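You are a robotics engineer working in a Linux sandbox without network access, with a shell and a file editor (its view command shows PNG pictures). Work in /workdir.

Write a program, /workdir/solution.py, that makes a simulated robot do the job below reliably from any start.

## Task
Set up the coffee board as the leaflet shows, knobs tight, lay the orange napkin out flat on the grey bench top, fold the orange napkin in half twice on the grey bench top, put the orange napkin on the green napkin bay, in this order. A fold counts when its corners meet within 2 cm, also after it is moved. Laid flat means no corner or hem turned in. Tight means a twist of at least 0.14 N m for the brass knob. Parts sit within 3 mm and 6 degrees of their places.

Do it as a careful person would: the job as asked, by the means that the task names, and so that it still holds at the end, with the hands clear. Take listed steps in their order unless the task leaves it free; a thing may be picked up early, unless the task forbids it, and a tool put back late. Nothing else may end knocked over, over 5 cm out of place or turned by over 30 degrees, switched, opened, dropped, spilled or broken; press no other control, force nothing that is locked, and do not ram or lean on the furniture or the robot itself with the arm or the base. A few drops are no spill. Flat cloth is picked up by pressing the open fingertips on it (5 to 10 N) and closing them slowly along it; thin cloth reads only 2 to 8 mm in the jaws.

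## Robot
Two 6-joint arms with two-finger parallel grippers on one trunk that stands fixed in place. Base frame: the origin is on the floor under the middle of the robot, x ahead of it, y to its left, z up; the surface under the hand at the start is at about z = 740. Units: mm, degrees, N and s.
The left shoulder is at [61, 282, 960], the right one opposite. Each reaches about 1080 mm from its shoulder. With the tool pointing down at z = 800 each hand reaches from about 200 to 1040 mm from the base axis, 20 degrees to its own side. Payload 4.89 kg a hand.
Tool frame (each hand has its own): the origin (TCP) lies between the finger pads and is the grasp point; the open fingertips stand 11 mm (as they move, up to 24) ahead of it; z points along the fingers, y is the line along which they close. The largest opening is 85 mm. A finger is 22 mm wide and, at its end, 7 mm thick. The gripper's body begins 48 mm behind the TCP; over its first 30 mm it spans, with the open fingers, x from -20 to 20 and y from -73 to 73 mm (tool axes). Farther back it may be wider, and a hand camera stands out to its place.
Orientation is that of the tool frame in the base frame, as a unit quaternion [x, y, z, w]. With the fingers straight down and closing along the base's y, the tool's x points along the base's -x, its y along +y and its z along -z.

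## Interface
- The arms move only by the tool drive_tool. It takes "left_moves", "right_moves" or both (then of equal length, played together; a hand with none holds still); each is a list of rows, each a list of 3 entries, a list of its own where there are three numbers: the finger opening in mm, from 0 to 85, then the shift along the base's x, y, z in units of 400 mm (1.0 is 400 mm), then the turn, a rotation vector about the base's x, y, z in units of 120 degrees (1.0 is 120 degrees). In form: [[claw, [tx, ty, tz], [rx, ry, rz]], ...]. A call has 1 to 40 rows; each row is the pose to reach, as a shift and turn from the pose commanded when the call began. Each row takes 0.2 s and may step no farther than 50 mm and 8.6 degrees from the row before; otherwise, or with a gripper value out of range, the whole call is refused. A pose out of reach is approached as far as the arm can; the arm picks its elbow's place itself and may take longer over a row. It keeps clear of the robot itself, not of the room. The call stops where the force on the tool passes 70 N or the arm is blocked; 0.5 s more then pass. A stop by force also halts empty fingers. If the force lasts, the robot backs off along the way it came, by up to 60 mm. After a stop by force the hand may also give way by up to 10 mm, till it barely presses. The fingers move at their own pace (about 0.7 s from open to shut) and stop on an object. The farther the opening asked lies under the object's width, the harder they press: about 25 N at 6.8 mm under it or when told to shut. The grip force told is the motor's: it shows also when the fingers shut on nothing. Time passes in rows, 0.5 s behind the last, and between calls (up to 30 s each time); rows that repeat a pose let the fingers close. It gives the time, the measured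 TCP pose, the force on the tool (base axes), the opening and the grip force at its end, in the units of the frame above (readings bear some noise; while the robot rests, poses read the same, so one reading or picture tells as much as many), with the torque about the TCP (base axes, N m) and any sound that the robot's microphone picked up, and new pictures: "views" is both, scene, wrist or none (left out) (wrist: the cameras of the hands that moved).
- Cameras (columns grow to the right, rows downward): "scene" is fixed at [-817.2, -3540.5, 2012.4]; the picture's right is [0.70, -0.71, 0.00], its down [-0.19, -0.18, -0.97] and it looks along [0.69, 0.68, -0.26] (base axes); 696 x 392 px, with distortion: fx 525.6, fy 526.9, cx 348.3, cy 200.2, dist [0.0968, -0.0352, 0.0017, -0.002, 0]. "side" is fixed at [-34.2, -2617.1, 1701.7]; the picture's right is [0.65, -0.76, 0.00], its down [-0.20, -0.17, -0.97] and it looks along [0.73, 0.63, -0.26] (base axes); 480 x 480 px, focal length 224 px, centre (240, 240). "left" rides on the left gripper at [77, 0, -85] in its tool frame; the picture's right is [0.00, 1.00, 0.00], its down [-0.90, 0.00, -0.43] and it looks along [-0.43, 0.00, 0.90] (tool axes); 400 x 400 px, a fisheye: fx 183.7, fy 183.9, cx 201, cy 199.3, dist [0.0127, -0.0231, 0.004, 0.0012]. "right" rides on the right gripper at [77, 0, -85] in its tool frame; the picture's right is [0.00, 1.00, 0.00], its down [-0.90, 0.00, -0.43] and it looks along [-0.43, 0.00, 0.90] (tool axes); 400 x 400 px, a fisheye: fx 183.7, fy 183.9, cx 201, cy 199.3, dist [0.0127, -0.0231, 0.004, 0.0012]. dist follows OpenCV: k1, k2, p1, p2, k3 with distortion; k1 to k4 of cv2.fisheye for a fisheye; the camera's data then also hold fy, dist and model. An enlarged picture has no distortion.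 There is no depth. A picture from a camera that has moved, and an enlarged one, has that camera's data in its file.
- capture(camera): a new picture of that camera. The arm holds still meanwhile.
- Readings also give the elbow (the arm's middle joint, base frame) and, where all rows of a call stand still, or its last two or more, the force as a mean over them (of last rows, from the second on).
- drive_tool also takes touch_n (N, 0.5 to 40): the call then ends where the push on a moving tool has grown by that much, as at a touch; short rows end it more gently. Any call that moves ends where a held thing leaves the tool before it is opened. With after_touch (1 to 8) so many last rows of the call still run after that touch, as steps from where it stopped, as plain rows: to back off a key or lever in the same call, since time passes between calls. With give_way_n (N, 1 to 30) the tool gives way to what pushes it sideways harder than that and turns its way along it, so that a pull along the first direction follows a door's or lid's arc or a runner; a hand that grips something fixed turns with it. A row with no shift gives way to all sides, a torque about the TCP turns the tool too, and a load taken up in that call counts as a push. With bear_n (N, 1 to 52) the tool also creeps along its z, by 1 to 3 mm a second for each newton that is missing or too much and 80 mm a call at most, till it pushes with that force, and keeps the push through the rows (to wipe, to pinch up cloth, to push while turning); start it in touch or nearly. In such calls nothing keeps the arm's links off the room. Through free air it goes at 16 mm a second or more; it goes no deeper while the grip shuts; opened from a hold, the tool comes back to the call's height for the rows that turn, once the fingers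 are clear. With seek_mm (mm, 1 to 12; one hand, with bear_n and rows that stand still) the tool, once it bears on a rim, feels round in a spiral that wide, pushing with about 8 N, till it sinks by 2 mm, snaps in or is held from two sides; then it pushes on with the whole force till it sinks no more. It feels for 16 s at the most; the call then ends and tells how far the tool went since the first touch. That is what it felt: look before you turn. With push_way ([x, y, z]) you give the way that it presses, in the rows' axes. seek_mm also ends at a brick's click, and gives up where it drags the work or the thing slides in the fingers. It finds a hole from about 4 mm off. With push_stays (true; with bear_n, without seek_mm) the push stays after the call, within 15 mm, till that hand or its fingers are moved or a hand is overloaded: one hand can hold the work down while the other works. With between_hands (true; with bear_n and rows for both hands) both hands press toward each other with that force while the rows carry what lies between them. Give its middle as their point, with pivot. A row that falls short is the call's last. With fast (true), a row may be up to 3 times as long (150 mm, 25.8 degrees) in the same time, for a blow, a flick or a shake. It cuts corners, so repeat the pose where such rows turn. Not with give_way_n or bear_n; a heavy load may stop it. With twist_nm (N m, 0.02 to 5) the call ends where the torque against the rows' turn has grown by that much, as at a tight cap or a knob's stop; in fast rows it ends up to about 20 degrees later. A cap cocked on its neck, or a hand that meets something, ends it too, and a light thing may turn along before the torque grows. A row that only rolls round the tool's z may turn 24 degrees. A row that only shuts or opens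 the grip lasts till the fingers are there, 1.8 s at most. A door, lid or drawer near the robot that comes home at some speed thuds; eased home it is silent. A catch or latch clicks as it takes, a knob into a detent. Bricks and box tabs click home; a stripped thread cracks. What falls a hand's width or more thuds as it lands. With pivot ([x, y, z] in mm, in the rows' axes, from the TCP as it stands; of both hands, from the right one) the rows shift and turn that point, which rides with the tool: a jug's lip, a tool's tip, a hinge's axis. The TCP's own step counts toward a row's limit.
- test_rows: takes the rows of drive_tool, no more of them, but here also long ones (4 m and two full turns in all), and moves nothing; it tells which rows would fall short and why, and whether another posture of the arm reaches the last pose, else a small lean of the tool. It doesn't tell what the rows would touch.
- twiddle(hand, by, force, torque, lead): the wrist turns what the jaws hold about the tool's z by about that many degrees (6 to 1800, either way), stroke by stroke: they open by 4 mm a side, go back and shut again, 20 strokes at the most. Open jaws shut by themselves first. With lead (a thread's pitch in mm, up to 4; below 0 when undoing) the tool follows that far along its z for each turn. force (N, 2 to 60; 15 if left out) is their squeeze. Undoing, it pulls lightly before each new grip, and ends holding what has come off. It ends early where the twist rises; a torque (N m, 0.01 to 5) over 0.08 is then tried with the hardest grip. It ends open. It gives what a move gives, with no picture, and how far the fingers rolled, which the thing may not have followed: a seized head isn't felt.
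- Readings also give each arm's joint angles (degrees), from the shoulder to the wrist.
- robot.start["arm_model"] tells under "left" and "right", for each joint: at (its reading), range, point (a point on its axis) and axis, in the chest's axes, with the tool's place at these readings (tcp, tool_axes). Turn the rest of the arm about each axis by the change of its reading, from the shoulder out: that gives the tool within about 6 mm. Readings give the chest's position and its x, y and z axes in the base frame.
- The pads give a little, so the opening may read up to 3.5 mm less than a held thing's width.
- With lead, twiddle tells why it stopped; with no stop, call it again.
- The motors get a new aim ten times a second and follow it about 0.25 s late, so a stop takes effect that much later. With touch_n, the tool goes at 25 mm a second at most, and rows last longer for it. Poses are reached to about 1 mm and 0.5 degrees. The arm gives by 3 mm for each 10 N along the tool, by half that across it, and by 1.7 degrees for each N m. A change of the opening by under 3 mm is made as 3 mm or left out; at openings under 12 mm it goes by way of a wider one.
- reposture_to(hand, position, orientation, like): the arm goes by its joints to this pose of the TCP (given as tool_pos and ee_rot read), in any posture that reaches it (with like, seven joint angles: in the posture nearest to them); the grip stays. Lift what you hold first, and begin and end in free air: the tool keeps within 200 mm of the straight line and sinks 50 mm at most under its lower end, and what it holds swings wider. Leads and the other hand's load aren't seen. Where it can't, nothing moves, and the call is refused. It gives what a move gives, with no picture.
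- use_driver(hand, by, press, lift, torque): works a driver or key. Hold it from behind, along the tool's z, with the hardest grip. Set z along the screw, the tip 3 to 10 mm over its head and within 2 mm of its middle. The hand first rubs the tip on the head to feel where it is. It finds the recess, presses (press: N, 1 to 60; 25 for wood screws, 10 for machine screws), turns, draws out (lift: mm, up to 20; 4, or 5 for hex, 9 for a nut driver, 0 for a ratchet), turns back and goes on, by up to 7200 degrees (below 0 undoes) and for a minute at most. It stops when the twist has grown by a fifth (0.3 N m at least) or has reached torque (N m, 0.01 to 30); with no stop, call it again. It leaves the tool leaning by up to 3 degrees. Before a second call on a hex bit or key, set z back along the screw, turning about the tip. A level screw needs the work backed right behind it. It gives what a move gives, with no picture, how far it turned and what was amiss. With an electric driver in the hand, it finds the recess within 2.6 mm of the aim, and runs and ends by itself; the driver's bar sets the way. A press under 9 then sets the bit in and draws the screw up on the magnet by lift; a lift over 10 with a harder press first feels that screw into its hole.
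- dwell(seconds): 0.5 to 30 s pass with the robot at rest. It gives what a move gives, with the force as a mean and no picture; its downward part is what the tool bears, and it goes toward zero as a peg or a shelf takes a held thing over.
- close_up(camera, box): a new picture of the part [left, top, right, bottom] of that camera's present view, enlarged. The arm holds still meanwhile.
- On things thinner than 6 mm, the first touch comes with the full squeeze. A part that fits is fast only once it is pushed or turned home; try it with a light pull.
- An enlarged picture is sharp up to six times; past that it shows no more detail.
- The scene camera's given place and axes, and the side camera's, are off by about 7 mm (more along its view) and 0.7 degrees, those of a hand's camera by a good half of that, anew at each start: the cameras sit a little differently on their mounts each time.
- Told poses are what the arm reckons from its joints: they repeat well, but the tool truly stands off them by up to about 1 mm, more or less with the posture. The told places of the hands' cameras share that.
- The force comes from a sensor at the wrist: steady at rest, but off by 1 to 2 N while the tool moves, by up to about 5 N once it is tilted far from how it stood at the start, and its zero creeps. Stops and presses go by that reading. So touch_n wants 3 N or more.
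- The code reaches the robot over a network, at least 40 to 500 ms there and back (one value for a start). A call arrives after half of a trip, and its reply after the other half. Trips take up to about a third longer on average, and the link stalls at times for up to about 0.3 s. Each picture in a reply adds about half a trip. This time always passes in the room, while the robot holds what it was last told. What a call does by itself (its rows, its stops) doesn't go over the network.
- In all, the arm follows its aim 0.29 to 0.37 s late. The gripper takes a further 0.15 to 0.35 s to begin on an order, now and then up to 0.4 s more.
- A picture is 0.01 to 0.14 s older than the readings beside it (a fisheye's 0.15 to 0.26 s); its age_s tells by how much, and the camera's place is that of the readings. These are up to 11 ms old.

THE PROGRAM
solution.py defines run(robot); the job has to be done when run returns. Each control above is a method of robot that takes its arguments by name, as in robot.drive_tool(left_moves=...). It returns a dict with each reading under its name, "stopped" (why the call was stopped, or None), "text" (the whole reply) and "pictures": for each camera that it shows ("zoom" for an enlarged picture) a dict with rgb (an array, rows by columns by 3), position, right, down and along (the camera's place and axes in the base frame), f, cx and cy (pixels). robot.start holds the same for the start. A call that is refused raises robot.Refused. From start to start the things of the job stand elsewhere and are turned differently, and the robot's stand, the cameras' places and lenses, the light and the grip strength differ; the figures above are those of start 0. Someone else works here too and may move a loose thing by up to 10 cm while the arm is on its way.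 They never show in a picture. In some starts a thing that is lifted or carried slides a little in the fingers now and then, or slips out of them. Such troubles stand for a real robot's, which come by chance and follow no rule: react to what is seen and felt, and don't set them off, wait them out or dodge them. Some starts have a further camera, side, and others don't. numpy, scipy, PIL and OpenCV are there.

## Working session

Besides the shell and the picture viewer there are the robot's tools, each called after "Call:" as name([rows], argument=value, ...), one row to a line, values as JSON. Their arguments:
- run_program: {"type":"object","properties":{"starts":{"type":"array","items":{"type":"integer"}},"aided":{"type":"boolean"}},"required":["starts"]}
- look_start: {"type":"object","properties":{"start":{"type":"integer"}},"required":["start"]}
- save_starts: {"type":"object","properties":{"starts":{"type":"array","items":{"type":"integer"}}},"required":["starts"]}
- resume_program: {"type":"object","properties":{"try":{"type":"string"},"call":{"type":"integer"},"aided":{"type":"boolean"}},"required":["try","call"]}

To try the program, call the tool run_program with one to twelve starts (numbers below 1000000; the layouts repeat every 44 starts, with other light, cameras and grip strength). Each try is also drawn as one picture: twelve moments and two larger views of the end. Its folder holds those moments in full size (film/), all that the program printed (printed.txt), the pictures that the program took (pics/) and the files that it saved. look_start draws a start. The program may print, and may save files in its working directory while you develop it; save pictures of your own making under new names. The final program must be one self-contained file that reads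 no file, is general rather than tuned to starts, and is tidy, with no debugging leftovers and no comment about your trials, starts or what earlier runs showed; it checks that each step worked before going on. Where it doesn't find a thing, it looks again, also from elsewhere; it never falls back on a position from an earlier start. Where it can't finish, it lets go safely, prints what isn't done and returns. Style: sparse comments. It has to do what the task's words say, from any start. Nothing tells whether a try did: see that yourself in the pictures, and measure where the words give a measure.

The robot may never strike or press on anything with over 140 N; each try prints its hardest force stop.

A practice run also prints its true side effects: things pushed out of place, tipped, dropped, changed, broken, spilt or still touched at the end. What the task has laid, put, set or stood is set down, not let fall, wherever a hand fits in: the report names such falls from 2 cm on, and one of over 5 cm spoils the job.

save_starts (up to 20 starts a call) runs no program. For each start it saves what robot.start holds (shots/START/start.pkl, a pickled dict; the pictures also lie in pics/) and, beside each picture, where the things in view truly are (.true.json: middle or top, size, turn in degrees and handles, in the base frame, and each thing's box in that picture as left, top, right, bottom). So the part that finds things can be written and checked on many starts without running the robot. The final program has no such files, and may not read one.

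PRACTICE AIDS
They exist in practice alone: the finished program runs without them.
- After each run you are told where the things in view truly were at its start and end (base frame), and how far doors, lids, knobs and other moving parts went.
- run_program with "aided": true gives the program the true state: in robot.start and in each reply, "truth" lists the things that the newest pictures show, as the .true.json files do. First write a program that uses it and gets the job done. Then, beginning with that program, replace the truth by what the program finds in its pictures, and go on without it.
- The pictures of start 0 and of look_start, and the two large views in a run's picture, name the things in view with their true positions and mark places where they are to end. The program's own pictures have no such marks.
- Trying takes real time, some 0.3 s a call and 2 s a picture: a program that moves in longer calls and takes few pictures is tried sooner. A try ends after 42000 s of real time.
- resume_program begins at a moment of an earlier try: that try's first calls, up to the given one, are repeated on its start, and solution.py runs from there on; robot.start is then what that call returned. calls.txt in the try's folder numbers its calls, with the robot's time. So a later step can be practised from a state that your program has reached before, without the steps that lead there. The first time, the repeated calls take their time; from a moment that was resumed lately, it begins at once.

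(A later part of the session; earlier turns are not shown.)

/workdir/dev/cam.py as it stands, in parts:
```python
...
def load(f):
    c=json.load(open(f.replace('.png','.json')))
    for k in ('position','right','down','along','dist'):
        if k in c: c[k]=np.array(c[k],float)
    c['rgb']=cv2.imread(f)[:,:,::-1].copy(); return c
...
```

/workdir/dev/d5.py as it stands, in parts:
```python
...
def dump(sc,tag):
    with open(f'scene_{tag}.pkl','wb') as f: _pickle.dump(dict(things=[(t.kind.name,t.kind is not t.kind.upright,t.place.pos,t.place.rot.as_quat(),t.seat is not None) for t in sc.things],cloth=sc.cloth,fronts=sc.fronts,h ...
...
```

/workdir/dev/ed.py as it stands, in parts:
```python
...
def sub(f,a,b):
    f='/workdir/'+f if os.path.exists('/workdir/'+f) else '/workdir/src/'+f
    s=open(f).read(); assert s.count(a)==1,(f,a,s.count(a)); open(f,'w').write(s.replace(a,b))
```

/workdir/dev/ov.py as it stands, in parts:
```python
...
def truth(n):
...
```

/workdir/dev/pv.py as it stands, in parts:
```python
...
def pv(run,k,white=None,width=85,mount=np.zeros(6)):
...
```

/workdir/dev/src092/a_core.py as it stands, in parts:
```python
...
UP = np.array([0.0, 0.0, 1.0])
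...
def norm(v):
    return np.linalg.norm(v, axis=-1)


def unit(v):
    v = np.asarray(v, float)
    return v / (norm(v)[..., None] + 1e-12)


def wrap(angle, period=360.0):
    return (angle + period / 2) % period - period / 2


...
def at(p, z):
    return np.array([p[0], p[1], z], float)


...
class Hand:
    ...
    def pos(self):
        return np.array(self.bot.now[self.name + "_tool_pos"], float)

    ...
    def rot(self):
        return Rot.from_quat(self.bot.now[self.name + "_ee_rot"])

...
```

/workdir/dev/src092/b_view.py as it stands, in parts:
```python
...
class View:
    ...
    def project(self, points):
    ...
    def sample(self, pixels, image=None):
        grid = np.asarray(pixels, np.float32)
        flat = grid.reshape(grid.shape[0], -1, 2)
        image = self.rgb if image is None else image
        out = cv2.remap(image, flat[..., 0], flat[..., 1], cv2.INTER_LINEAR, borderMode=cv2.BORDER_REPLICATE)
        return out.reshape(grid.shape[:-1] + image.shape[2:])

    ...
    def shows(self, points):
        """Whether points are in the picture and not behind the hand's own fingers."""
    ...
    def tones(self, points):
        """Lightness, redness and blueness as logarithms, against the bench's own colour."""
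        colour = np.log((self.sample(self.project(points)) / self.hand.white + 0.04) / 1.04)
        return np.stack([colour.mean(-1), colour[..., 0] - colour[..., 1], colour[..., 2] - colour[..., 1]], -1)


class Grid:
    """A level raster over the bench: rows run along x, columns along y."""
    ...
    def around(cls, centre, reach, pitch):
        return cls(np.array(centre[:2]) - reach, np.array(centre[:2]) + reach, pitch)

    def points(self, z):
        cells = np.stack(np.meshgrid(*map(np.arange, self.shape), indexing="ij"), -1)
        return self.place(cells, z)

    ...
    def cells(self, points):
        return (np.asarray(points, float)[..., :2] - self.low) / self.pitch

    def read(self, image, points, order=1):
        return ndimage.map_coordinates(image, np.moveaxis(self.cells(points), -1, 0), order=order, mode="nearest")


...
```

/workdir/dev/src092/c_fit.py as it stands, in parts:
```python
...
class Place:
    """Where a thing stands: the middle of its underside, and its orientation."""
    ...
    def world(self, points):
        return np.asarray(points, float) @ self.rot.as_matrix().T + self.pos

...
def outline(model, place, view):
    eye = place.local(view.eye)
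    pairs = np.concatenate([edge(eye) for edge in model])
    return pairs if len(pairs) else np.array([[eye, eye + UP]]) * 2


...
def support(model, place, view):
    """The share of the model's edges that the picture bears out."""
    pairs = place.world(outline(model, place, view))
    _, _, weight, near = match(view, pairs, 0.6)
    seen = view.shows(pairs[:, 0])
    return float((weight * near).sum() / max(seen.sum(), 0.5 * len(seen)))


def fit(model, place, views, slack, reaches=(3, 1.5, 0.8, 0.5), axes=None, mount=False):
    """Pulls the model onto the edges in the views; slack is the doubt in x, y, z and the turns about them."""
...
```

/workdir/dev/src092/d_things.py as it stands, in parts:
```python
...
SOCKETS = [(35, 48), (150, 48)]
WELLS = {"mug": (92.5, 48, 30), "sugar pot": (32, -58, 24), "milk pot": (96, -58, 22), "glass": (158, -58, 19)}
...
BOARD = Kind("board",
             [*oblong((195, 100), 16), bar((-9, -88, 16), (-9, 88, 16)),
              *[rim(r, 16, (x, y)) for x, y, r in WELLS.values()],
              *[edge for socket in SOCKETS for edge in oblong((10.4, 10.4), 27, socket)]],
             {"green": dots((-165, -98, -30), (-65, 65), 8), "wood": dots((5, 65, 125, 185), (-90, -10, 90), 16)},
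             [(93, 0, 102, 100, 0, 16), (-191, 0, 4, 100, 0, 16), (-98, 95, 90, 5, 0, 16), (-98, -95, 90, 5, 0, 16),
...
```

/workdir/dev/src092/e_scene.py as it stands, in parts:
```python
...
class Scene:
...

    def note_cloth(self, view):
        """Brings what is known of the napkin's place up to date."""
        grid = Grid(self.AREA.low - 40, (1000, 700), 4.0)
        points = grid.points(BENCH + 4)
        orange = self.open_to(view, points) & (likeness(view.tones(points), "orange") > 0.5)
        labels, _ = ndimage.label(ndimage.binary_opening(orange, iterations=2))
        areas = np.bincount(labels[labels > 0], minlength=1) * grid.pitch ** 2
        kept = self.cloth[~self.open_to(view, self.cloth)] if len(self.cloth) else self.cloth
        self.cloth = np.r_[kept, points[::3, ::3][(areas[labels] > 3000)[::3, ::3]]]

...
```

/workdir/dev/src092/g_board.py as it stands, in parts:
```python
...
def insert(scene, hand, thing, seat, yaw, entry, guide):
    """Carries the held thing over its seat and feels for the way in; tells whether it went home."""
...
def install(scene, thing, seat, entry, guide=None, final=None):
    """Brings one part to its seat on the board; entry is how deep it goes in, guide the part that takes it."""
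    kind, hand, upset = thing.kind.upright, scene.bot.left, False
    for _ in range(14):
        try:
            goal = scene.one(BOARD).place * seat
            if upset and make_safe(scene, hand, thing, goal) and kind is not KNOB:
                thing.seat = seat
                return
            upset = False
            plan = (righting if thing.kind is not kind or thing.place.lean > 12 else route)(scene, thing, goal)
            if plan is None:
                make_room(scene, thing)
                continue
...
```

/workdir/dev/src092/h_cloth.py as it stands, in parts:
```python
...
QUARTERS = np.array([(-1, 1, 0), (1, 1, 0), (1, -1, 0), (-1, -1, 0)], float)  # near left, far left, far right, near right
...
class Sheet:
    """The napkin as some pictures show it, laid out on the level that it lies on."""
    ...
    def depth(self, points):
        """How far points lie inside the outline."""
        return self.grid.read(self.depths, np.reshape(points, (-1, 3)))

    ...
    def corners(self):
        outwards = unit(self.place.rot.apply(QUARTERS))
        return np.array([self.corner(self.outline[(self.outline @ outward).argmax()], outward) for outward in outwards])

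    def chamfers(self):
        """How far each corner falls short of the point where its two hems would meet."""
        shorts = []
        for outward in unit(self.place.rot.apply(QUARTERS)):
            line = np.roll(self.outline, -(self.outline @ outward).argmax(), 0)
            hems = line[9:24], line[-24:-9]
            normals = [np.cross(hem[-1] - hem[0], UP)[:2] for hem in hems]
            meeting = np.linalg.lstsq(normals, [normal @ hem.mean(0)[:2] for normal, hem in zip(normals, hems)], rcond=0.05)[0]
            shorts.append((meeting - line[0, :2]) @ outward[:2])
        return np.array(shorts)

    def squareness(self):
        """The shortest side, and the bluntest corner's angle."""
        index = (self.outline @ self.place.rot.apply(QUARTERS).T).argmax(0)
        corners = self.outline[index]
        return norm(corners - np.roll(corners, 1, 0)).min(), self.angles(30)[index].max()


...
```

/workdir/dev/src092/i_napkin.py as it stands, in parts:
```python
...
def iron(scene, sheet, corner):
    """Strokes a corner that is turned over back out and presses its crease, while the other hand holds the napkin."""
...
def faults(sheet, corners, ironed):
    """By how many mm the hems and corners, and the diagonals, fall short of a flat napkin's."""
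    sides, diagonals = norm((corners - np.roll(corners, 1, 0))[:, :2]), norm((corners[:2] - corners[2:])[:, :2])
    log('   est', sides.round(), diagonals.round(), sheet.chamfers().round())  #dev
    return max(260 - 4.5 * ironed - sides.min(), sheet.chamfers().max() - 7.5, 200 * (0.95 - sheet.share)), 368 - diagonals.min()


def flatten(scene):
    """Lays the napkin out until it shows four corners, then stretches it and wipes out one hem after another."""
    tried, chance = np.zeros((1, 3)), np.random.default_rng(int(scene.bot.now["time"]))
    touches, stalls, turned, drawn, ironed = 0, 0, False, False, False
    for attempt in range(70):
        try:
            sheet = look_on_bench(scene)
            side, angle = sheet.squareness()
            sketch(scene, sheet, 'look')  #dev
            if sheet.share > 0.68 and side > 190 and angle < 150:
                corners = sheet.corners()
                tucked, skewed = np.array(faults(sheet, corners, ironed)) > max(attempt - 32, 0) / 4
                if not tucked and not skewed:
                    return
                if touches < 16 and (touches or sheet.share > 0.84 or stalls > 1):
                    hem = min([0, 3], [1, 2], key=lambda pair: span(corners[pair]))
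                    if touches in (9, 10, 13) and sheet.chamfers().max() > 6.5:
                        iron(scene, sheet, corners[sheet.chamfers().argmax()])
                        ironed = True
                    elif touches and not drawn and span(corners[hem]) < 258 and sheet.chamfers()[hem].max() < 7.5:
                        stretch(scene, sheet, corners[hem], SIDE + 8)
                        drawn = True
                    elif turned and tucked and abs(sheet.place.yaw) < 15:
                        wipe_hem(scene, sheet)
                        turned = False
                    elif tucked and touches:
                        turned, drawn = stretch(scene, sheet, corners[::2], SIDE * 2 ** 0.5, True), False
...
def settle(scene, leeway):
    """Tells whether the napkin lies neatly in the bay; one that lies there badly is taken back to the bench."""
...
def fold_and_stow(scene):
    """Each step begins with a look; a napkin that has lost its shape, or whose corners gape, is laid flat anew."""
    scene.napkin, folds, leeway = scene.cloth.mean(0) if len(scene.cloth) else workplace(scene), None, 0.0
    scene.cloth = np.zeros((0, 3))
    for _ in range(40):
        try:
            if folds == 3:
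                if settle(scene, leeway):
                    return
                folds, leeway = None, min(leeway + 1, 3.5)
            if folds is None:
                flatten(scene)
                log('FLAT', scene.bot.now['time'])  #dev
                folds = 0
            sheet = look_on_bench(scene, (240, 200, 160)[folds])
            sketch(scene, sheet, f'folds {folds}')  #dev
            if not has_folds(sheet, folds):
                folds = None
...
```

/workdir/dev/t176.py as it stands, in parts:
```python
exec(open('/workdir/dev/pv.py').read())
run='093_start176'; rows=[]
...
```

```bash
cd /workdir && cat dev/devhead.py; grep -n "def survey" -A45 src/f_search.py; sed -n 1,60p src/e_scene.py; ls runs/093_start176/pics/*.png | head -40 | xargs -n1 basename | tr '\n' ' '; head -45 runs/093_start176/calls.txt | tr '\n' ';'
```

```text
# ---- dev only
import time as _time, pickle as _pickle
_T0=[None]
def log(*a):
    with open('log.txt','a') as f:
        with np.printoptions(precision=2,suppress=True,linewidth=200): print(*[round(x,2) if isinstance(x,float) else x for x in a],file=f)
_N=[0]
def why():
    import sys; return sys.exc_info()[1]
def trace(bot,name,args,reply):
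    _N[0]+=1
    if _T0[0] is None: _T0[0]=_time.time()
    hs=[h for h in bot.hands if h.name+'_moves' in args or args.get('hand')==h.name or args.get('camera')==h.name]
    o={k:v for k,v in args.items() if not k.endswith('_moves')}
    extra=[l for l in reply['text'].split('\n') if not l.startswith(('time','left_','right_','chest','left joints','right joints'))]
    with open('trace.txt','a') as f:
        print(_N[0],f"t={bot.now['time']} rt={_time.time()-_T0[0]:.0f}",name,o,*[f"{h.name} {h.pos.tolist()} w={h.width} F={h.force.tolist()}" for h in hs if name!='close_up'],'STOP:'+str(reply['stopped']) if reply.get('stopped') else '',extra if name!='close_up' else '',file=f)
def true(bot,name):
    t=bot.now.get('truth'); 
    if t is None: return []
    t=t['things'] if isinstance(t,dict) else t
    return [x for x in t if x['name']==name]
# ---- end dev
_K=[0]
def keep(tag,v,extra=None):
    _K[0]+=1
    with open(f'v{_K[0]:03d}_{tag}.pkl','wb') as f:
        _pickle.dump(dict(tag=tag,hand=v.hand.name,data=dict(v.data),tool=(v.tool[0],v.tool[1].as_quat(),v.tool[2]),extra=extra,mount=v.hand.mount,white=v.hand.white,call=_N[0]),f)
_NM={'coffee board':'board','coffee dripper':'dripper','mesh filter':'filter','enamel mug':'mug','sugar pot':'sugar pot','milk pot':'milk pot','small water glass':'glass','sugar pot lid':'lid','stand bridge':'bridge','stand post':'post','brass knob':'knob','post holder':'post holder','leaflet':'leaflet'}
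def versus(bot,name,place):
    t=bot.now.get('truth')
    if t is None: return ''
    t=t['things'] if isinstance(t,dict) else t
    c=[x for x in t if _NM.get(x['name'])==name and 'centre' in x]
    if not c: return 'no truth'
    x=min(c,key=lambda x:norm(np.array(x['centre'])-place.pos)); p=at(x['centre'],x['foot_top_z'][0])
    if name=='mug': p=p-10.5*way(x['yaw']-90)
    return f"[err {np.round(place.pos-p,1).tolist()} yaw {wrap(place.yaw-x['yaw'],90 if name=='post' else 180):.1f} truetilt {x['tilt']}]"
185:def survey(scene):
186-    """Checks both cameras against the board, and finds every part."""
187-    scene.bot.together(*[[(at(hand.pos, max(hand.pos[2], 1060)), None, 85)] for hand in scene.bot.hands])
188-    find_all(scene, [BOARD, LEAFLET])
189-    for hand, spots in zip(scene.bot.hands, ([(580, 200), (580, 500)], [(580, -60), (800, -120)])):
190-        if not any(calibrate(scene, hand) for _ in range(2)):
191-            raise Trouble(f"the {hand.name} camera could not be checked against the board")
192-        for spot in spots:
193-            look_over(scene, hand, spot)
194-            scene.scan(hand, [kind for kind in COUNTS if hand.side < 0 or kind not in (HOLDER, POST, KNOB)])
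195-    find_all(scene)
196-    for kind in [kind for kind in COUNTS if kind.width]:
197-        while kind in scene.missing():
198-            scene.things.append(Thing(kind, Place(scene.centre)))
199-            refind(scene, scene.things[-1])
200-
201-
# ---------------------------------------------------------------- what stands where

class Thing:
    """A thing in its place; seat is its place on the board once it is fitted, held its place in the hand."""

    def __init__(self, kind, place):
        self.kind, self.place, self.seat, self.held, self.gripped = kind, place, None, None, None
        self.home, self.missed = None, []  # where it stood before it was set aside, and the grips that failed

    def gaps(self, points):
        """Level and upright distances of points from each of the thing's solids."""
        local, solids = self.place.local(points)[..., None, :], self.kind.solids
        beyond = np.abs(local[..., :2] - solids[:, :2]) - solids[:, 2:4]
        return norm(np.maximum(beyond, 0)) + np.minimum(beyond.max(-1), 0) - solids[:, 4], local[..., 2] - solids[:, 5]

    def silhouette(self, view):
        return cv2.convexHull(np.clip(view.project(self.place.world(self.kind.shell)), -4000, 4000).astype(np.int32))


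def body(hand, pos, turn, opening):
    """Points on the underside of the hand and wrist."""
    half, end = opening / 2, tip(opening)
    finger = np.array([(11, half, end), (11, half + 7, end), (11, half + 13, end - 6), (13, half + 14, end - 38),
                       (15, half + 33, end - 47), (15, half + 32, end - 62), (14, 61 + half / 4.5, end - 85),
                       (19, half + 5, end - 43), (19, half / 2 + 10, end / 2 - 47)])
    points = [finger * [x, y, 1] for x in (1, 0, -1) for y in (1, -1)]
    points += [dots((-20, 0, 20), (-20, 0, 20), -48), dots((-56, -40, 66, 82), (-15, 0, 15), -84),
               dots((96,), (-14, 14), -105), ring(-102 * UP, 38), ring(-190 * UP, 45, 8)]
    rot = frame(*turn)
    joint, wrist = hand.posture(pos, rot)[3], pos - rot.apply(hand.length * UP)
    shell = np.r_[ring(-35 * UP, 55, 6), [-68 * UP]]
    return np.concatenate([rot.apply(np.concatenate(points)) + pos, joint + shell, (joint + wrist) / 2 + shell])


def doubt(kind, shift=2.0, turn=3.0, rise=0.0, lean=0.0):
    return [shift, shift, rise, lean, lean, turn if kind.period else 0]


def borne_out(kind, place, view, expected):
    """Whether the picture shows the thing there; colours fade in the hand's shadow, so edges do for a known one."""
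    edges, colours = support(kind.edges, place, view), colouring(kind, place, view)
    log('   check', kind.name, place.pos, round(place.yaw, 1), edges, colours)  #dev
    keep(kind.name.replace(' ', '_'), view, (place.pos, place.rot.as_quat()))  #dev
    if kind is LEAFLET:
        return edges > 0.4 and edges + colours > 0.95
    if kind is POST:
        return edges > 0.66
    if kind is KNOB and (min(edges, colours) > 0.44 or edges > 0.61 and colouring(kind.fallen, place, view) > 0.4):
        return True
    return edges > 0.61 and (expected or colours > 0.3)


def by_handle(view, pos):
    """The mug's likely places: turned to where its handle shows redder than what lies to either side."""
    yaws = np.arange(0, 360, 2.0)
    loop = np.array([(r, z) for r in (35, 38, 41) for z in (50.5, 16.5)] + [(44, 48), (44, 19)] + [(45.7, z) for z in range(24, 45, 5)])
    points = pos + loop[:, 1:] * UP + way(yaws - 90)[:, None] * loop[:, :1]
    colours = view.sample(view.project(points)) / view.hand.white
    red = (colours[..., 0] - colours[..., 1]) / (colours[..., 0] + colours[..., 1] + 0.1)
    climb = (view.eye - points) * ((60 - loop[:, 1]) / (view.eye[2] - points[..., 2]))[..., None]
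000_left.png 000_right.png 000_scene.png 000_side.png 005_left.png 006_zoom.png 007_zoom.png 009_zoom.png 012_zoom.png 014_zoom.png 018_zoom.png 021_zoom.png 024_zoom.png 027_left.png 028_zoom.png 029_zoom.png 030_zoom.png 031_zoom.png 032_zoom.png 033_zoom.png 034_zoom.png 035_zoom.png 036_zoom.png 039_left.png 040_zoom.png 044_zoom.png 046_zoom.png 049_zoom.png 053_zoom.png 055_zoom.png 058_right.png 059_zoom.png 060_zoom.png 061_zoom.png 062_zoom.png 063_zoom.png 065_right.png 070_zoom.png 078_zoom.png 079_zoom.png 1 1.1 s drive_tool;2 3.8 s drive_tool;3 6.0 s drive_tool;4 6.1 s capture;5 6.8 s close_up;6 7.2 s close_up;7 9.2 s drive_tool;8 9.2 s close_up;9 12.7 s drive_tool;10 12.7 s close_up;11 16.2 s drive_tool;12 16.3 s close_up;13 21.2 s drive_tool;14 24.1 s drive_tool;15 24.1 s close_up;16 27.6 s drive_tool;17 27.7 s close_up;18 33.0 s drive_tool;19 33.0 s close_up;20 38.5 s drive_tool;21 38.5 s capture;22 39.1 s close_up;23 39.3 s close_up;24 40.1 s close_up;25 40.4 s close_up;26 40.5 s close_up;27 40.7 s close_up;28 40.8 s close_up;29 40.9 s close_up;30 41.1 s close_up;31 44.1 s drive_tool;32 44.2 s capture;33 44.6 s close_up;34 47.4 s drive_tool;35 52.0 s drive_tool;36 52.0 s close_up;37 55.5 s drive_tool;38 55.6 s close_up;39 59.1 s drive_tool;40 59.1 s close_up;41 64.1 s drive_tool;42 67.0 s drive_tool;43 67.0 s close_up;44 70.5 s drive_tool;45 70.6 s close_up;
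```

Call:
save_starts(starts=[176])

```text
shots/176: start.pkl, pics/000_scene.true.json, pics/000_right.true.json, pics/000_left.true.json, pics/000_side.true.json
```

```bash
cd /workdir && cat dev/shim.py; sed -n 125,165p src/b_view.py; grep -n "def open_to" -A12 src/e_scene.py; grep -n "def front" -B2 -A5 src/e_scene.py; grep -n "fronts" src/*.py; cat dev/ov.py | head -20
```

```text
ARM={'left': {'at': [11.33, 13.51, 0.0, 89.94, 103.45, 90.0, 11.36], 'range': [[-170.0, 170.0], [-95.0, 112.0], [0.0, 0.0], [2.0, 164.0], [-66.0, 273.0], [-170.0, 170.0], [-175.0, 175.0]], 'point': [[60.0, 420.0, 0.0], [32.9, 284.7, 0.0], [32.9, 284.7, 0.0], [155.9, 393.6, 413.2], [529.8, 318.7, 322.1], [504.8, 194.2, 322.1], [602.9, 174.6, 222.1]], 'axis': [[0.0, 0.0, -1.0], [0.1965, 0.9805, 0.0], [0.0, 0.0, 0.0], [0.1965, 0.9805, 0.0], [-0.1965, -0.9805, 0.0], [0.9805, -0.1965, 0.0001], [-0.0001, 0.0001, 1.0]], 'slides': [False, False, False, False, False, False, False], 'tcp': [602.9, 174.5, 80.1], 'tool_axes': [[-1.0, -0.0005, -0.0001], [-0.0005, 1.0, -0.0001], [0.0001, -0.0001, -1.0]]}, 'right': {'at': [-1.73, 16.61, 0.0, 86.59, 103.27, 89.95, -1.7], 'range': [[-170.0, 170.0], [-95.0, 112.0], [0.0, 0.0], [2.0, 164.0], [-66.0, 273.0], [-170.0, 170.0], [-175.0, 175.0]], 'point': [[60.0, -420.0, 0.0], [64.2, -282.1, 0.0], [64.2, -282.1, 0.0], [181.7, -416.7, 407.3], [563.1, -428.2, 317.7], [567.0, -301.2, 317.7], [667.1, -304.2, 217.9]], 'axis': [[0.0, 0.0, 1.0], [0.0301, 0.9995, 0.0], [0.0, 0.0, 0.0], [0.0301, 0.9995, 0.0], [-0.0301, -0.9995, 0.0], [-0.9995, 0.0301, -0.0013], [0.0013, 0.0008, -1.0]], 'slides': [False, False, False, False, False, False, False], 'tcp': [667.2, -304.1, 75.8], 'tool_axes': [[-1.0, 0.0005, -0.0013], [0.0005, 1.0, 0.0008], [0.0013, 0.0008, -1.0]]}}
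class Shim:
    def __init__(s,robot):
        s.r=robot; st=dict(robot.start); pics={}
        for n in ('left','right'):
            rep=robot.capture(camera=n); st.update(rep); pics[n]=rep['pictures'][n]
        st['pictures']=pics; st.setdefault('arm_model',ARM); s.start=st
    def __getattr__(s,k): return getattr(s.r,k)
def resumed(robot):
    b=Bot(Shim(robot))
    for h in b.hands:
        h.claw=0.0 if h.width<9 else min(85.0,h.width); z=h.rot.apply(UP); h.turn[0]=heading(h.rot.apply([0,1,0]))-90
        h.turn[1]=round(np.degrees(np.arctan2(z@way(h.turn[0]),-z[2])))
    return b
def restore(robot,state):
    b=resumed(robot); sc=Scene(b); K={k.name:k for k in COUNTS}
    sc.things=[Thing(K[n],Place(p,y)) for n,p,y in state['things']]; sc.fronts=state['fronts']
    for h,(m,w) in zip(b.hands,state['hands']): h.mount=np.array(m); h.white=np.array(w)
    return b,sc
    beyond = (np.maximum(low - tones, tones - high) / [0.3, 0.07, 0.07]).max(-1)
    if name == "gleam":  # yellower than the napkin
        beyond = np.maximum(beyond, (tones[..., 1] + tones[..., 2] + 0.15) / 0.07)
    return np.clip(1 - beyond, 0, 1)


def balance(view):
    """Takes the bench's colour from a wide picture."""
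    points = Grid((520, -300), (950, 700), 6).points(BENCH)
    colours = view.sample(view.project(points))[view.shows(points)]
    view.hand.white = np.median(colours[colours.min(1) >= np.percentile(colours.min(1), 45)], 0)


def picture(hand):
    return View(hand.bot.call("capture", camera=hand.name)["pictures"][hand.name], hand)


def close_up(hand, points):
    """An enlarged picture that takes in the given points."""
    start = hand.bot.robot.start
    first = start["pictures"][hand.name]
    carry = hand.rot * Rot.from_quat(start[hand.name + "_ee_rot"]).inv()
    data = dict(first, position=hand.pos + carry.apply(first["position"] - np.array(start[hand.name + "_tool_pos"])),
                **{k: carry.apply(first[k]) for k in ("right", "down", "along")})
    wide = View(data, hand)
    pixels = wide.project(np.reshape(points, (-1, 3)))
    centre, half = (pixels.min(0) + pixels.max(0)) / 2, max(np.ptp(pixels, axis=0).max() / 2 + 2, 16)
    box = np.clip(np.r_[centre - half, centre + half], 0, wide.rgb.shape[0]).round().astype(int)
    if min(box[2:] - box[:2]) < 12:
        raise Trouble("the place to look at is out of the camera's view")
    return View(hand.bot.call("close_up", camera=hand.name, box=box.tolist())["pictures"]["zoom"], hand)


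def dots(xs, ys, z):
    return [(x, y, z) for x in xs for y in ys]


def ring(centre, radius, count=12):
    return np.asarray(centre, float) + radius * way(np.arange(count) * 360.0 / count)


177:    def open_to(self, view, points, skip=()):
178-        """Which points the picture shows, with no known thing before or behind them."""
179-        hidden = np.zeros(view.rgb.shape[:2], np.uint8)
180-        for thing in self.things:
181-            if thing not in skip:
182-                cv2.fillConvexPoly(hidden, thing.silhouette(view), 255)
183-        return view.shows(points) & (view.sample(view.project(points), cv2.dilate(hidden, np.ones((5, 5)))) == 0)
184-
185-    def in_sight(self, eye, points):
186-        """The share of the points that no known thing hides from this eye."""
187-        rays, hidden = points[:, None] + unit(eye - points)[:, None] * np.arange(6, 200, 4.0)[:, None], False
188-        for thing in self.things:
189-            level, upright = thing.gaps(rays)
107-
108-    @property
109:    def front(self):
110-        if not self.fronts:
111-            raise Trouble("the bench's front edge was not found")
112-        return np.median(self.fronts)
113-
114-    @property
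src/e_scene.py:105:        self.bot, self.things, self.cloth, self.fronts = bot, [], np.zeros((0, 3)), []
src/e_scene.py:110:        if not self.fronts:
src/e_scene.py:112:        return np.median(self.fronts)
src/e_scene.py:215:            self.fronts.append(lines[lines > lines.max() - 10].mean())
import pickle, json, numpy as np, cv2, glob
def truth(n):
    out=[];seen=set()
    for c in ['left','right','scene','side']:
        try: t=json.load(open(f'/workdir/shots/{n}/pics/000_{c}.true.json'))['things']
        except Exception: continue
        for x in t:
            k=(x['name'],tuple(x.get('centre',x.get('top'))))
            if k not in seen: seen.add(k); out.append(x)
    return out
if __name__=='__main__':
  for n in range(46):
    s=pickle.load(open(f'shots/{n}/start.pkl','rb'))
    T=truth(n)
    print('==',n,s['left_tool_pos'],s['right_tool_pos'],s['left_ee_rot'],s['right_ee_rot'])
    if n<8 or n>43:
      for x in T: print('   ',{k:v for k,v in x.items() if k!='box'})
```

```bash
cd /workdir && sed -n 200,217p src/e_scene.py && cat > dev/st176.py <<'E'
exec(open('/workdir/dev/pv.py').read())
run='093_start176'; T=truth(176)
for x in T:
    if x['name'] in('coffee board','leaflet','post holder'): print({k:v for k,v in x.items() if k!='box'})
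B=[x for x in T if x['name']=='coffee board'][0]; Lf=[x for x in T if x['name']=='leaflet'][0]
hands=[]; sc=Scene(None)
for name,ks,wide in (('left',(9,12,14,18,21,24),27),('right',(44,46,49,53,55),58)):
    vs=[pv(run,k) for k in ks]; h=vs[0].hand; h.mount=np.zeros(6)
    for v in vs: v.hand=h
    for yaw in (0,90,180,270):
        h.mount=np.zeros(6)
        y=wrap(B['yaw']+yaw)
        if abs(wrap(y+90))>30: continue
        place=fit(BOARD.edges,Place(at(B['centre'],740),y),vs,[8,8,0,0,0,2],(9,7,5,4,3,2,1.2,.8,.5),mount=True)
        print(name,h.mount,place.pos,place.yaw,[round(support(BOARD.edges,place,v),2) for v in vs]); m=h.mount.copy()
    w=pv(run,wide,mount=m); hands.append((m.round(3).tolist(),w.hand.white.tolist()))
    [getattr(sc,n)(w) for n in dir(sc) if n.startswith('note_') and n!='note_cloth']
print(sc.fronts)
th=[('board',place.pos.round(2).tolist(),float(place.yaw)),('leaflet',at(Lf['centre'],740).tolist(),Lf['yaw'])]
S=lambda n,xy,z:th.append((n,place.world(at(xy,z)).round(2).tolist(),float(place.yaw)))
for s in SOCKETS: S('post',s,8); S('knob',s,128)
S('mug',WELLS['mug'],8);S('bridge',WELLS['mug'],118);S('dripper',WELLS['mug'],116.5);S('filter',WELLS['mug'],136);S('lid',WELLS['sugar pot'],41.7)
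for n in('sugar pot','milk pot','glass'): S(n,WELLS[n],8)
open('/workdir/dev/state176.py','w').write('STATE='+repr(dict(things=th,fronts=[float(sc.front)],hands=hands))+'\n')
E
python3 dev/st176.py; cat dev/state176.py | cut -c1-300
```

```text
        kept = self.cloth[~self.open_to(view, self.cloth)] if len(self.cloth) else self.cloth
        self.cloth = np.r_[kept, points[::3, ::3][(areas[labels] > 3000)[::3, ::3]]]

    def note_front(self, view):
        """Finds the bench's front edge: the first long straight edge on the way to the robot."""
        xs, ys = np.arange(380.0, 580, 2), np.arange(-200.0, 200, 8) + view.eye[1]
        best = []
        for slope in np.linspace(-0.08, 0.08, 9):
            points = np.stack(np.broadcast_arrays(xs[:, None] + slope * (ys - ys.mean()), ys, BENCH), -1)
            step = norm(ndimage.gaussian_filter1d(view.tones(points), 1.0, axis=0, order=1))
            sharp = step - ndimage.median_filter(step, (11, 1)) > 0.012
            best.append((sharp & view.shows(points)).sum(1) / np.maximum(view.shows(points).sum(1), 25))
        share = np.max(best, 0)
        lines = xs[share > 0.75]
        if len(lines):
            self.fronts.append(lines[lines > lines.max() - 10].mean())

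    def taken(self, kind, place, view):
{'name': 'coffee board', 'centre': [759.0, 265.0, 753.0], 'size': [390.0, 200.0, 27.0], 'yaw': -93.0, 'tilt': 0, 'foot_top_z': [740.0, 767.0]}Traceback (most recent call last):
  File "/workdir/dev/st176.py", line 5, in <module>
    B=[x for x in T if x['name']=='coffee board'][0]; Lf=[x for x in T if x['name']=='leaflet'][0]
                                                         ~~~~~~~~~~~~~~~~~~~~~~~~~~~~~~~~~~~~~~^^^
IndexError: list index out of range
cat: dev/state176.py: No such file or directory
```

```bash
cd /workdir && sed -i "s/; Lf=\[x for x in T if x\['name'\]=='leaflet'\]\[0\]//; s/,('leaflet',at(Lf\['centre'\],740).tolist(),Lf\['yaw'\])//" dev/st176.py && python3 dev/st176.py; cat dev/state176.py | cut -c1-300
```

```text
{'name': 'coffee board', 'centre': [759.0, 265.0, 753.0], 'size': [390.0, 200.0, 27.0], 'yaw': -93.0, 'tilt': 0, 'foot_top_z': [740.0, 767.0]}
left [-1.14  1.4   0.21 -0.12  0.37  0.08] [758.46 265.89 740.  ] -92.89628197254599 [0.98, 0.96, 0.98, 0.95, 0.95, 0.96]
right [ 2.68  1.3  -0.44  0.05  0.01  0.29] [758.57 265.65 740.  ] -92.8280730108522 [0.94, 0.97, 0.98, 0.94, 0.96]
[np.float64(472.0), np.float64(472.0)]
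STATE={'things': [('board', [758.57, 265.65, 740.0], -92.8280730108522), ('post', [804.78, 228.32, 748.0], -92.8280730108522), ('knob', [804.78, 228.32, 868.0], -92.8280730108522), ('post', [799.11, 113.46, 748.0], -92.8280730108522), ('knob', [799.11, 113.46, 868.0], -92.8280730108522), ('mug', [80
```

```bash
cd /workdir && cat > dev/ears.py <<'E'
exec(open('/workdir/dev/pv.py').read())
from multiprocessing import Pool
class FS:
    front=472.
    def open_to(s,v,p,skip): return v.shows(p)
def sheets(run):
    fs={int(os.path.basename(f).split('_')[0]):os.path.basename(f) for f in glob.glob(f'/workdir/runs/{run}/pics/*.png')}
    W={n:pv(run,min(k for k,f in fs.items() if n in f and k>20)).hand.white for n in('left','right')}
    z=sorted(k for k,f in fs.items() if 'zoom' in f and k>250)
    for k in z:
        if k+1 in z and k-1 not in z:
            e=[np.array(json.load(open(f'/workdir/runs/{run}/pics/{j:03d}_zoom.json'))['position']) for j in(k,k+1)]
            if min(e[0][2],e[1][2])<1100 or not 200<e[0][1]-e[1][1]<350: continue
            vs=[pv(run,k,W['left']),pv(run,k+1,W['right'])]
            try: s=Sheet(FS(),vs,(e[0]+e[1])/2+[57,0,0],260)
            except Trouble: continue
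            side,ang=s.squareness()
            if .8<s.share<1.03 and side>190 and ang<150 and s.size.max()<310: yield k,s
def far_short(s):
    shorts=[]
    for o in unit(s.place.rot.apply(QUARTERS)):
        line=np.roll(s.outline,-(s.outline@o).argmax(),0); hems=line[26:56],line[-56:-26]
        N=[np.cross(h[-1]-h[0],UP)[:2] for h in hems]
        m=np.linalg.lstsq(N,[n@h.mean(0)[:2] for n,h in zip(N,hems)],rcond=.05)[0]; shorts.append((m-line[0,:2])@o[:2])
    return shorts
def job(run):
    out=[]
    for k,s in sheets(run):
        try: C=s.corners()
        except Trouble: continue
        sides=norm((C-np.roll(C,1,0))[:,:2]); ch=s.chamfers(); fr=far_short(s)
        for i,o in enumerate(unit(s.place.rot.apply(QUARTERS))):
            d=s.outline@o; near=s.outline[d>d.max()-10]; c=near.mean(0); wide=np.ptp(near@np.cross(UP,o))
            g=Grid.around(c-8*o,40,.7); P=g.points(744)
            ims=[np.clip(w.sample(w.project(P))[:114,:114][::-1,::-1,::-1],0,255).astype(np.uint8) for w in s.views]
            Q=Grid.around(c,30,1.).points(744).reshape(-1,3); Q=Q[(s.depth(Q)>4)&(norm((Q-c)[:,:2])<30)]
            dark=max((lambda t:np.median(t)-np.percentile(t,1))(w.tones(Q)[:,0]) for w in s.views)
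            out.append(dict(run=run,k=k,i=i,ch=ch[i],far=fr[i],wide=wide,dark=dark,side=sides.min(),share=s.share,ims=ims))
    return out
if __name__=='__main__':
    runs=sorted(os.path.basename(d) for p in('086','092','093') for d in glob.glob(f'/workdir/runs/{p}_start*'))
    with Pool(os.cpu_count()) as p: R=sum(p.map(job,runs,1),[])
    pickle.dump(R,open('/workdir/dev/ears.pkl','wb')); print(len(runs),len(R))
E
nproc; time timeout 550 python3 dev/ears.py
```

```text
2
36 1880
real	0m39.006s
user	1m10.471s
sys	0m2.705s
```

```bash
cd /workdir && cat > dev/ears2.py <<'E'
import pickle,numpy as np,cv2,collections
R=pickle.load(open('/workdir/dev/ears.pkl','rb'))
print({k[-3:]:v//4 for k,v in collections.Counter(r['run'] for r in R).items()})
last={}
for r in R: last[r['run']]=max(last.get(r['run'],0),r['k'])
F=[r for r in R if r['k']==last[r['run']]]
for key in('ch','far','wide','dark'): print(key,'final',np.percentile([r[key] for r in F],[5,50,90,97,100]).round(2),'all',np.percentile([r[key] for r in R],[5,50,90,97,100]).round(2))
def tile(r):
    im=np.hstack(r['ims']).copy(); cv2.putText(im,f"{r['run'][-3:]} #{r['k']} c{r['ch']:.0f} f{r['far']:.0f} w{r['wide']:.0f} d{r['dark']:.2f}",(2,11),0,.4,(255,0,0)); return im
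def sheet(S,f):
    ims=[tile(r) for r in S][:80]; ims+=[ims[0]*0]*(-len(ims)%8); cv2.imwrite(f,np.vstack([np.hstack(ims[i:i+8]) for i in range(0,len(ims),8)]))
S=[r for r in R if r['share']>.9 and (r['wide']>33 or r['ch']>6.5)]; print(len(S))
S=sorted(S,key=lambda r:-r['dark']); sheet([S[i] for i in np.linspace(0,len(S)-1,min(80,len(S))).astype(int)],'/workdir/dev/m3.png')
E
python3 dev/ears2.py
```

```text
{'150': 8, '151': 10, '152': 12, '153': 1, '154': 12, '155': 4, '156': 8, '157': 17, '158': 7, '159': 8, '160': 5, '162': 42, '163': 10, '164': 13, '165': 41, '166': 4, '167': 17, '168': 7, '170': 35, '171': 4, '172': 12, '173': 9, '175': 23, '176': 80, '177': 4, '178': 9, '179': 21, '180': 15, '181': 6, '182': 4, '184': 4, '185': 5, '186': 13}
ch final [-0.86  1.94  4.33  5.49  9.48] all [-1.18  2.38  6.33  9.94 30.81]
far final [-0.65  2.12  5.28  8.31 19.89] all [-2.36  2.01 10.06 20.59 39.7 ]
wide final [19.7  22.45 26.68 29.56 58.18] all [19.41 23.12 37.35 58.01 82.23]
dark final [0.08 0.14 0.26 0.32 0.76] all [0.08 0.14 0.25 0.51 2.56]
62
```

View /workdir/dev/m3.png

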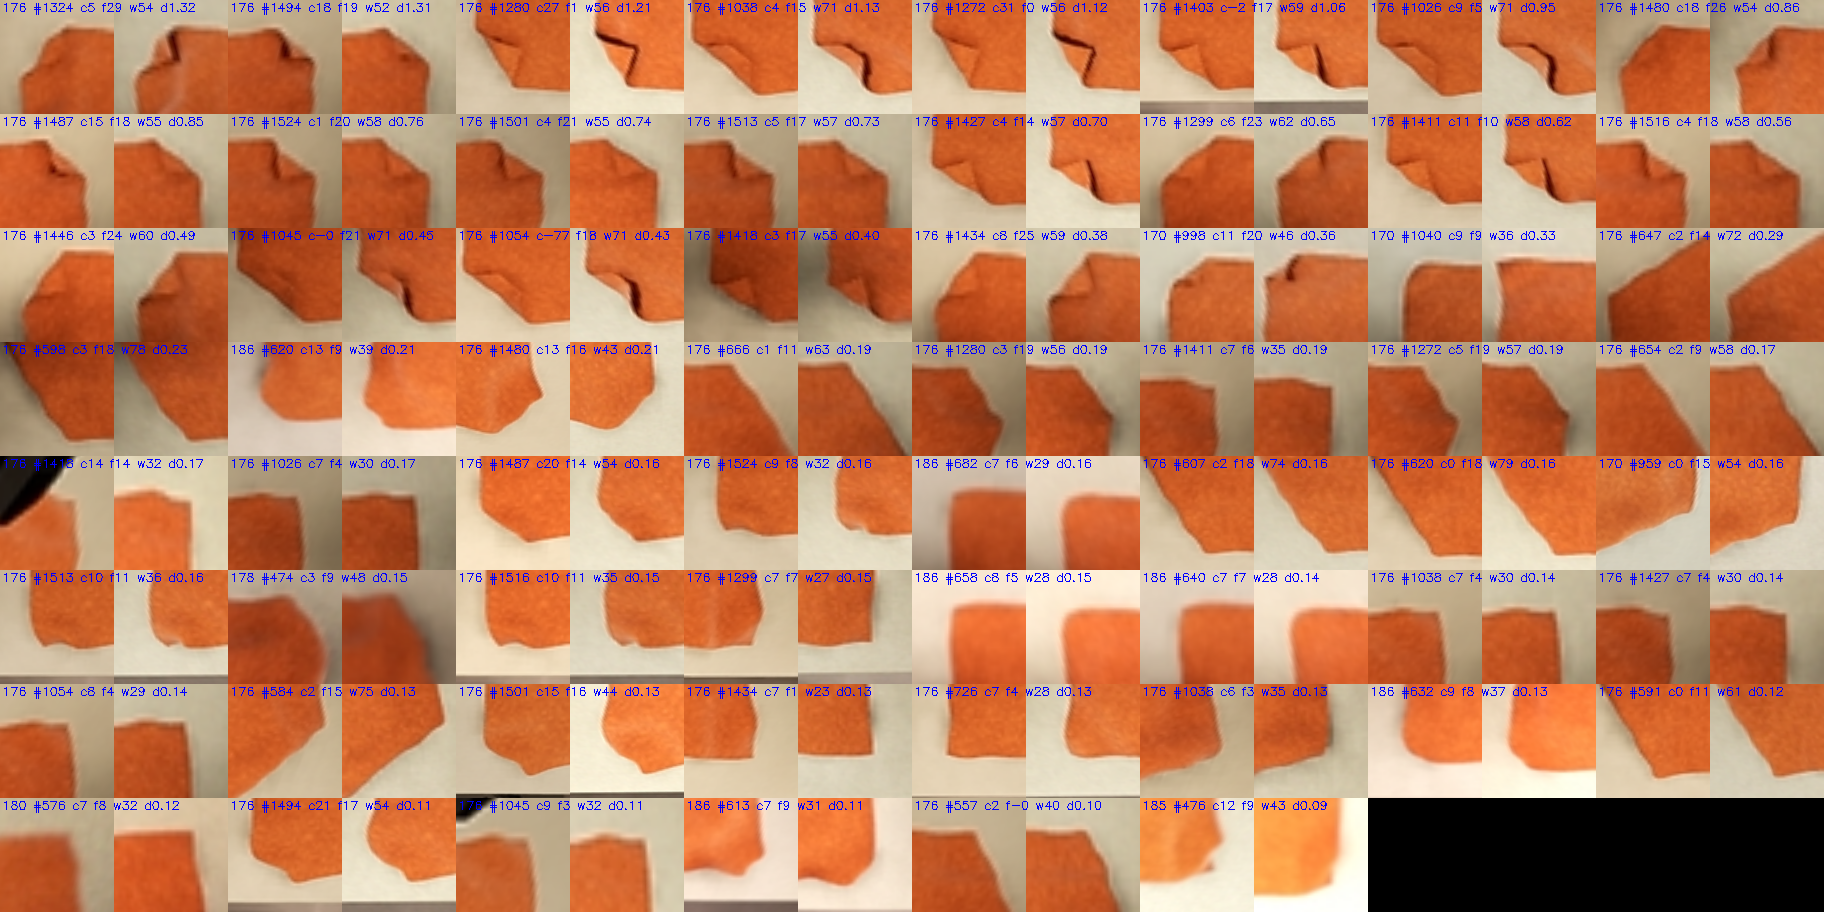

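```bash
cd /workdir && cat > dev/e94.py <<'E'
import sys; sys.path.insert(0,'/workdir/dev')
from ed import sub
sub('g_board.py','''    for _ in range(14):
        try:
            goal = scene''','''    for _ in range(32):
        try:
            goal = scene''')
sub('h_cloth.py','''    def chamfers(self):''','''    def end(self, outward):
        """The middle and the width of the outline's last centimetre in that direction."""
        points = self.outline[self.outline @ outward > (self.outline @ outward).max() - 10]
        return points.mean(0), np.ptp(points @ np.cross(UP, outward))

    def chamfers(self):''')
sub('h_cloth.py','''            shorts.append((meeting - line[0, :2]) @ outward[:2])
        return np.array(shorts)
''','''            shorts.append(max((meeting - line[0, :2]) @ outward[:2], self.end(outward)[1] / 2 - 13))
        return np.array(shorts)

    def dog_ears(self):
        """Points just outside the creases of corners that are turned over onto the top, where they cast a shadow."""
        creases = []
        for outward in unit(self.place.rot.apply(QUARTERS)):
            middle, width = self.end(outward)
            points = Grid.around(middle, 30, 1.0).points(self.level + 2).reshape(-1, 3)
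            points = points[(self.depth(points) > 4) & (norm(points - middle) < 30)]
            if 41 < width < 80 and max(np.ptp(np.percentile(view.tones(points)[:, 0], (1, 50))) for view in self.views) > 0.33:
                creases.append(middle + outward * (width - 30) / 4)
        return creases
''')
sub('i_napkin.py','''    """Lays the napkin out until it shows four corners, then stretches it and wipes out one hem after another."""''',
'''    """Lays the napkin out until it shows four corners, then stretches it and wipes out its hems; tells whether none is left turned in."""''')
sub('i_napkin.py','''                corners = sheet.corners()
                tucked, skewed = np.array(faults(sheet, corners, ironed)) > max(attempt - 32, 0) / 4
                if not tucked and not skewed:
                    return
''','''                corners, ears = sheet.corners(), sheet.dog_ears()
                shorts = np.array(faults(sheet, corners, ironed))
                tucked, skewed = shorts > max(attempt - 32, 0) / 4
                if not tucked and not skewed:
                    return shorts[0] < 2 and not ears
''')
sub('i_napkin.py','''                    if touches in (9, 10, 13) and sheet.chamfers().max() > 6.5:
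                        iron(scene, sheet, corners[sheet.chamfers().argmax()])
''','''                    if touches in (9, 10, 13) and sheet.chamfers().max() > 6.5 or ears and touches in (4, 5, 6, 14):
                        iron(scene, sheet, ears[0] if ears else corners[sheet.chamfers().argmax()])
''')
sub('i_napkin.py','''    scene.cloth = np.zeros((0, 3))
    for _ in range(40):
        try:
            if folds == 3:
                if settle(scene, leeway):
                    return
''','''    scene.cloth, flat = np.zeros((0, 3)), False
    for _ in range(40):
        try:
            if folds == 3:
                if settle(scene, leeway):
                    if not flat:
                        print("Not done: laying the napkin quite flat (a corner or hem may have stayed turned in).")
                    return
''')
sub('i_napkin.py','''                flatten(scene)
''','''                flat = flatten(scene)
''')
E
python3 dev/e94.py && cat > dev/ears3.py <<'E'
exec(open('/workdir/dev/ears.py').read().split("def job")[0])
def job(run):
    out=[]
    for k,s in sheets(run):
        for c in s.dog_ears():
            o=unit(c-s.middle); g=Grid.around(c-25*o,57,1.); P=g.points(744)
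            ims=[np.clip(w.sample(w.project(P))[:114,:114][::-1,::-1,::-1],0,255).astype(np.uint8).copy() for w in s.views]
            for im in ims: cv2.circle(im,tuple(int(x) for x in 113-g.cells(c)[::-1]),2,(0,255,0),-1)
            im=np.hstack(ims); cv2.putText(im,f"{run[-3:]} #{k} sh{s.share:.2f}",(2,11),0,.4,(255,0,0)); out.append(im)
    return out
if __name__=='__main__':
    runs=sorted(os.path.basename(d) for p in('086','092','093') for d in glob.glob(f'/workdir/runs/{p}_start*'))
    with Pool(2) as p: ims=sum(p.map(job,runs,1),[])
    print(len(ims)); ims=ims[:96]; ims+=[ims[0]*0]*(-len(ims)%8); cv2.imwrite('/workdir/dev/m3.png',np.vstack([np.hstack(ims[i:i+8]) for i in range(0,len(ims),8)]))
E
python3 dev/ears3.py
```

```text
63
```

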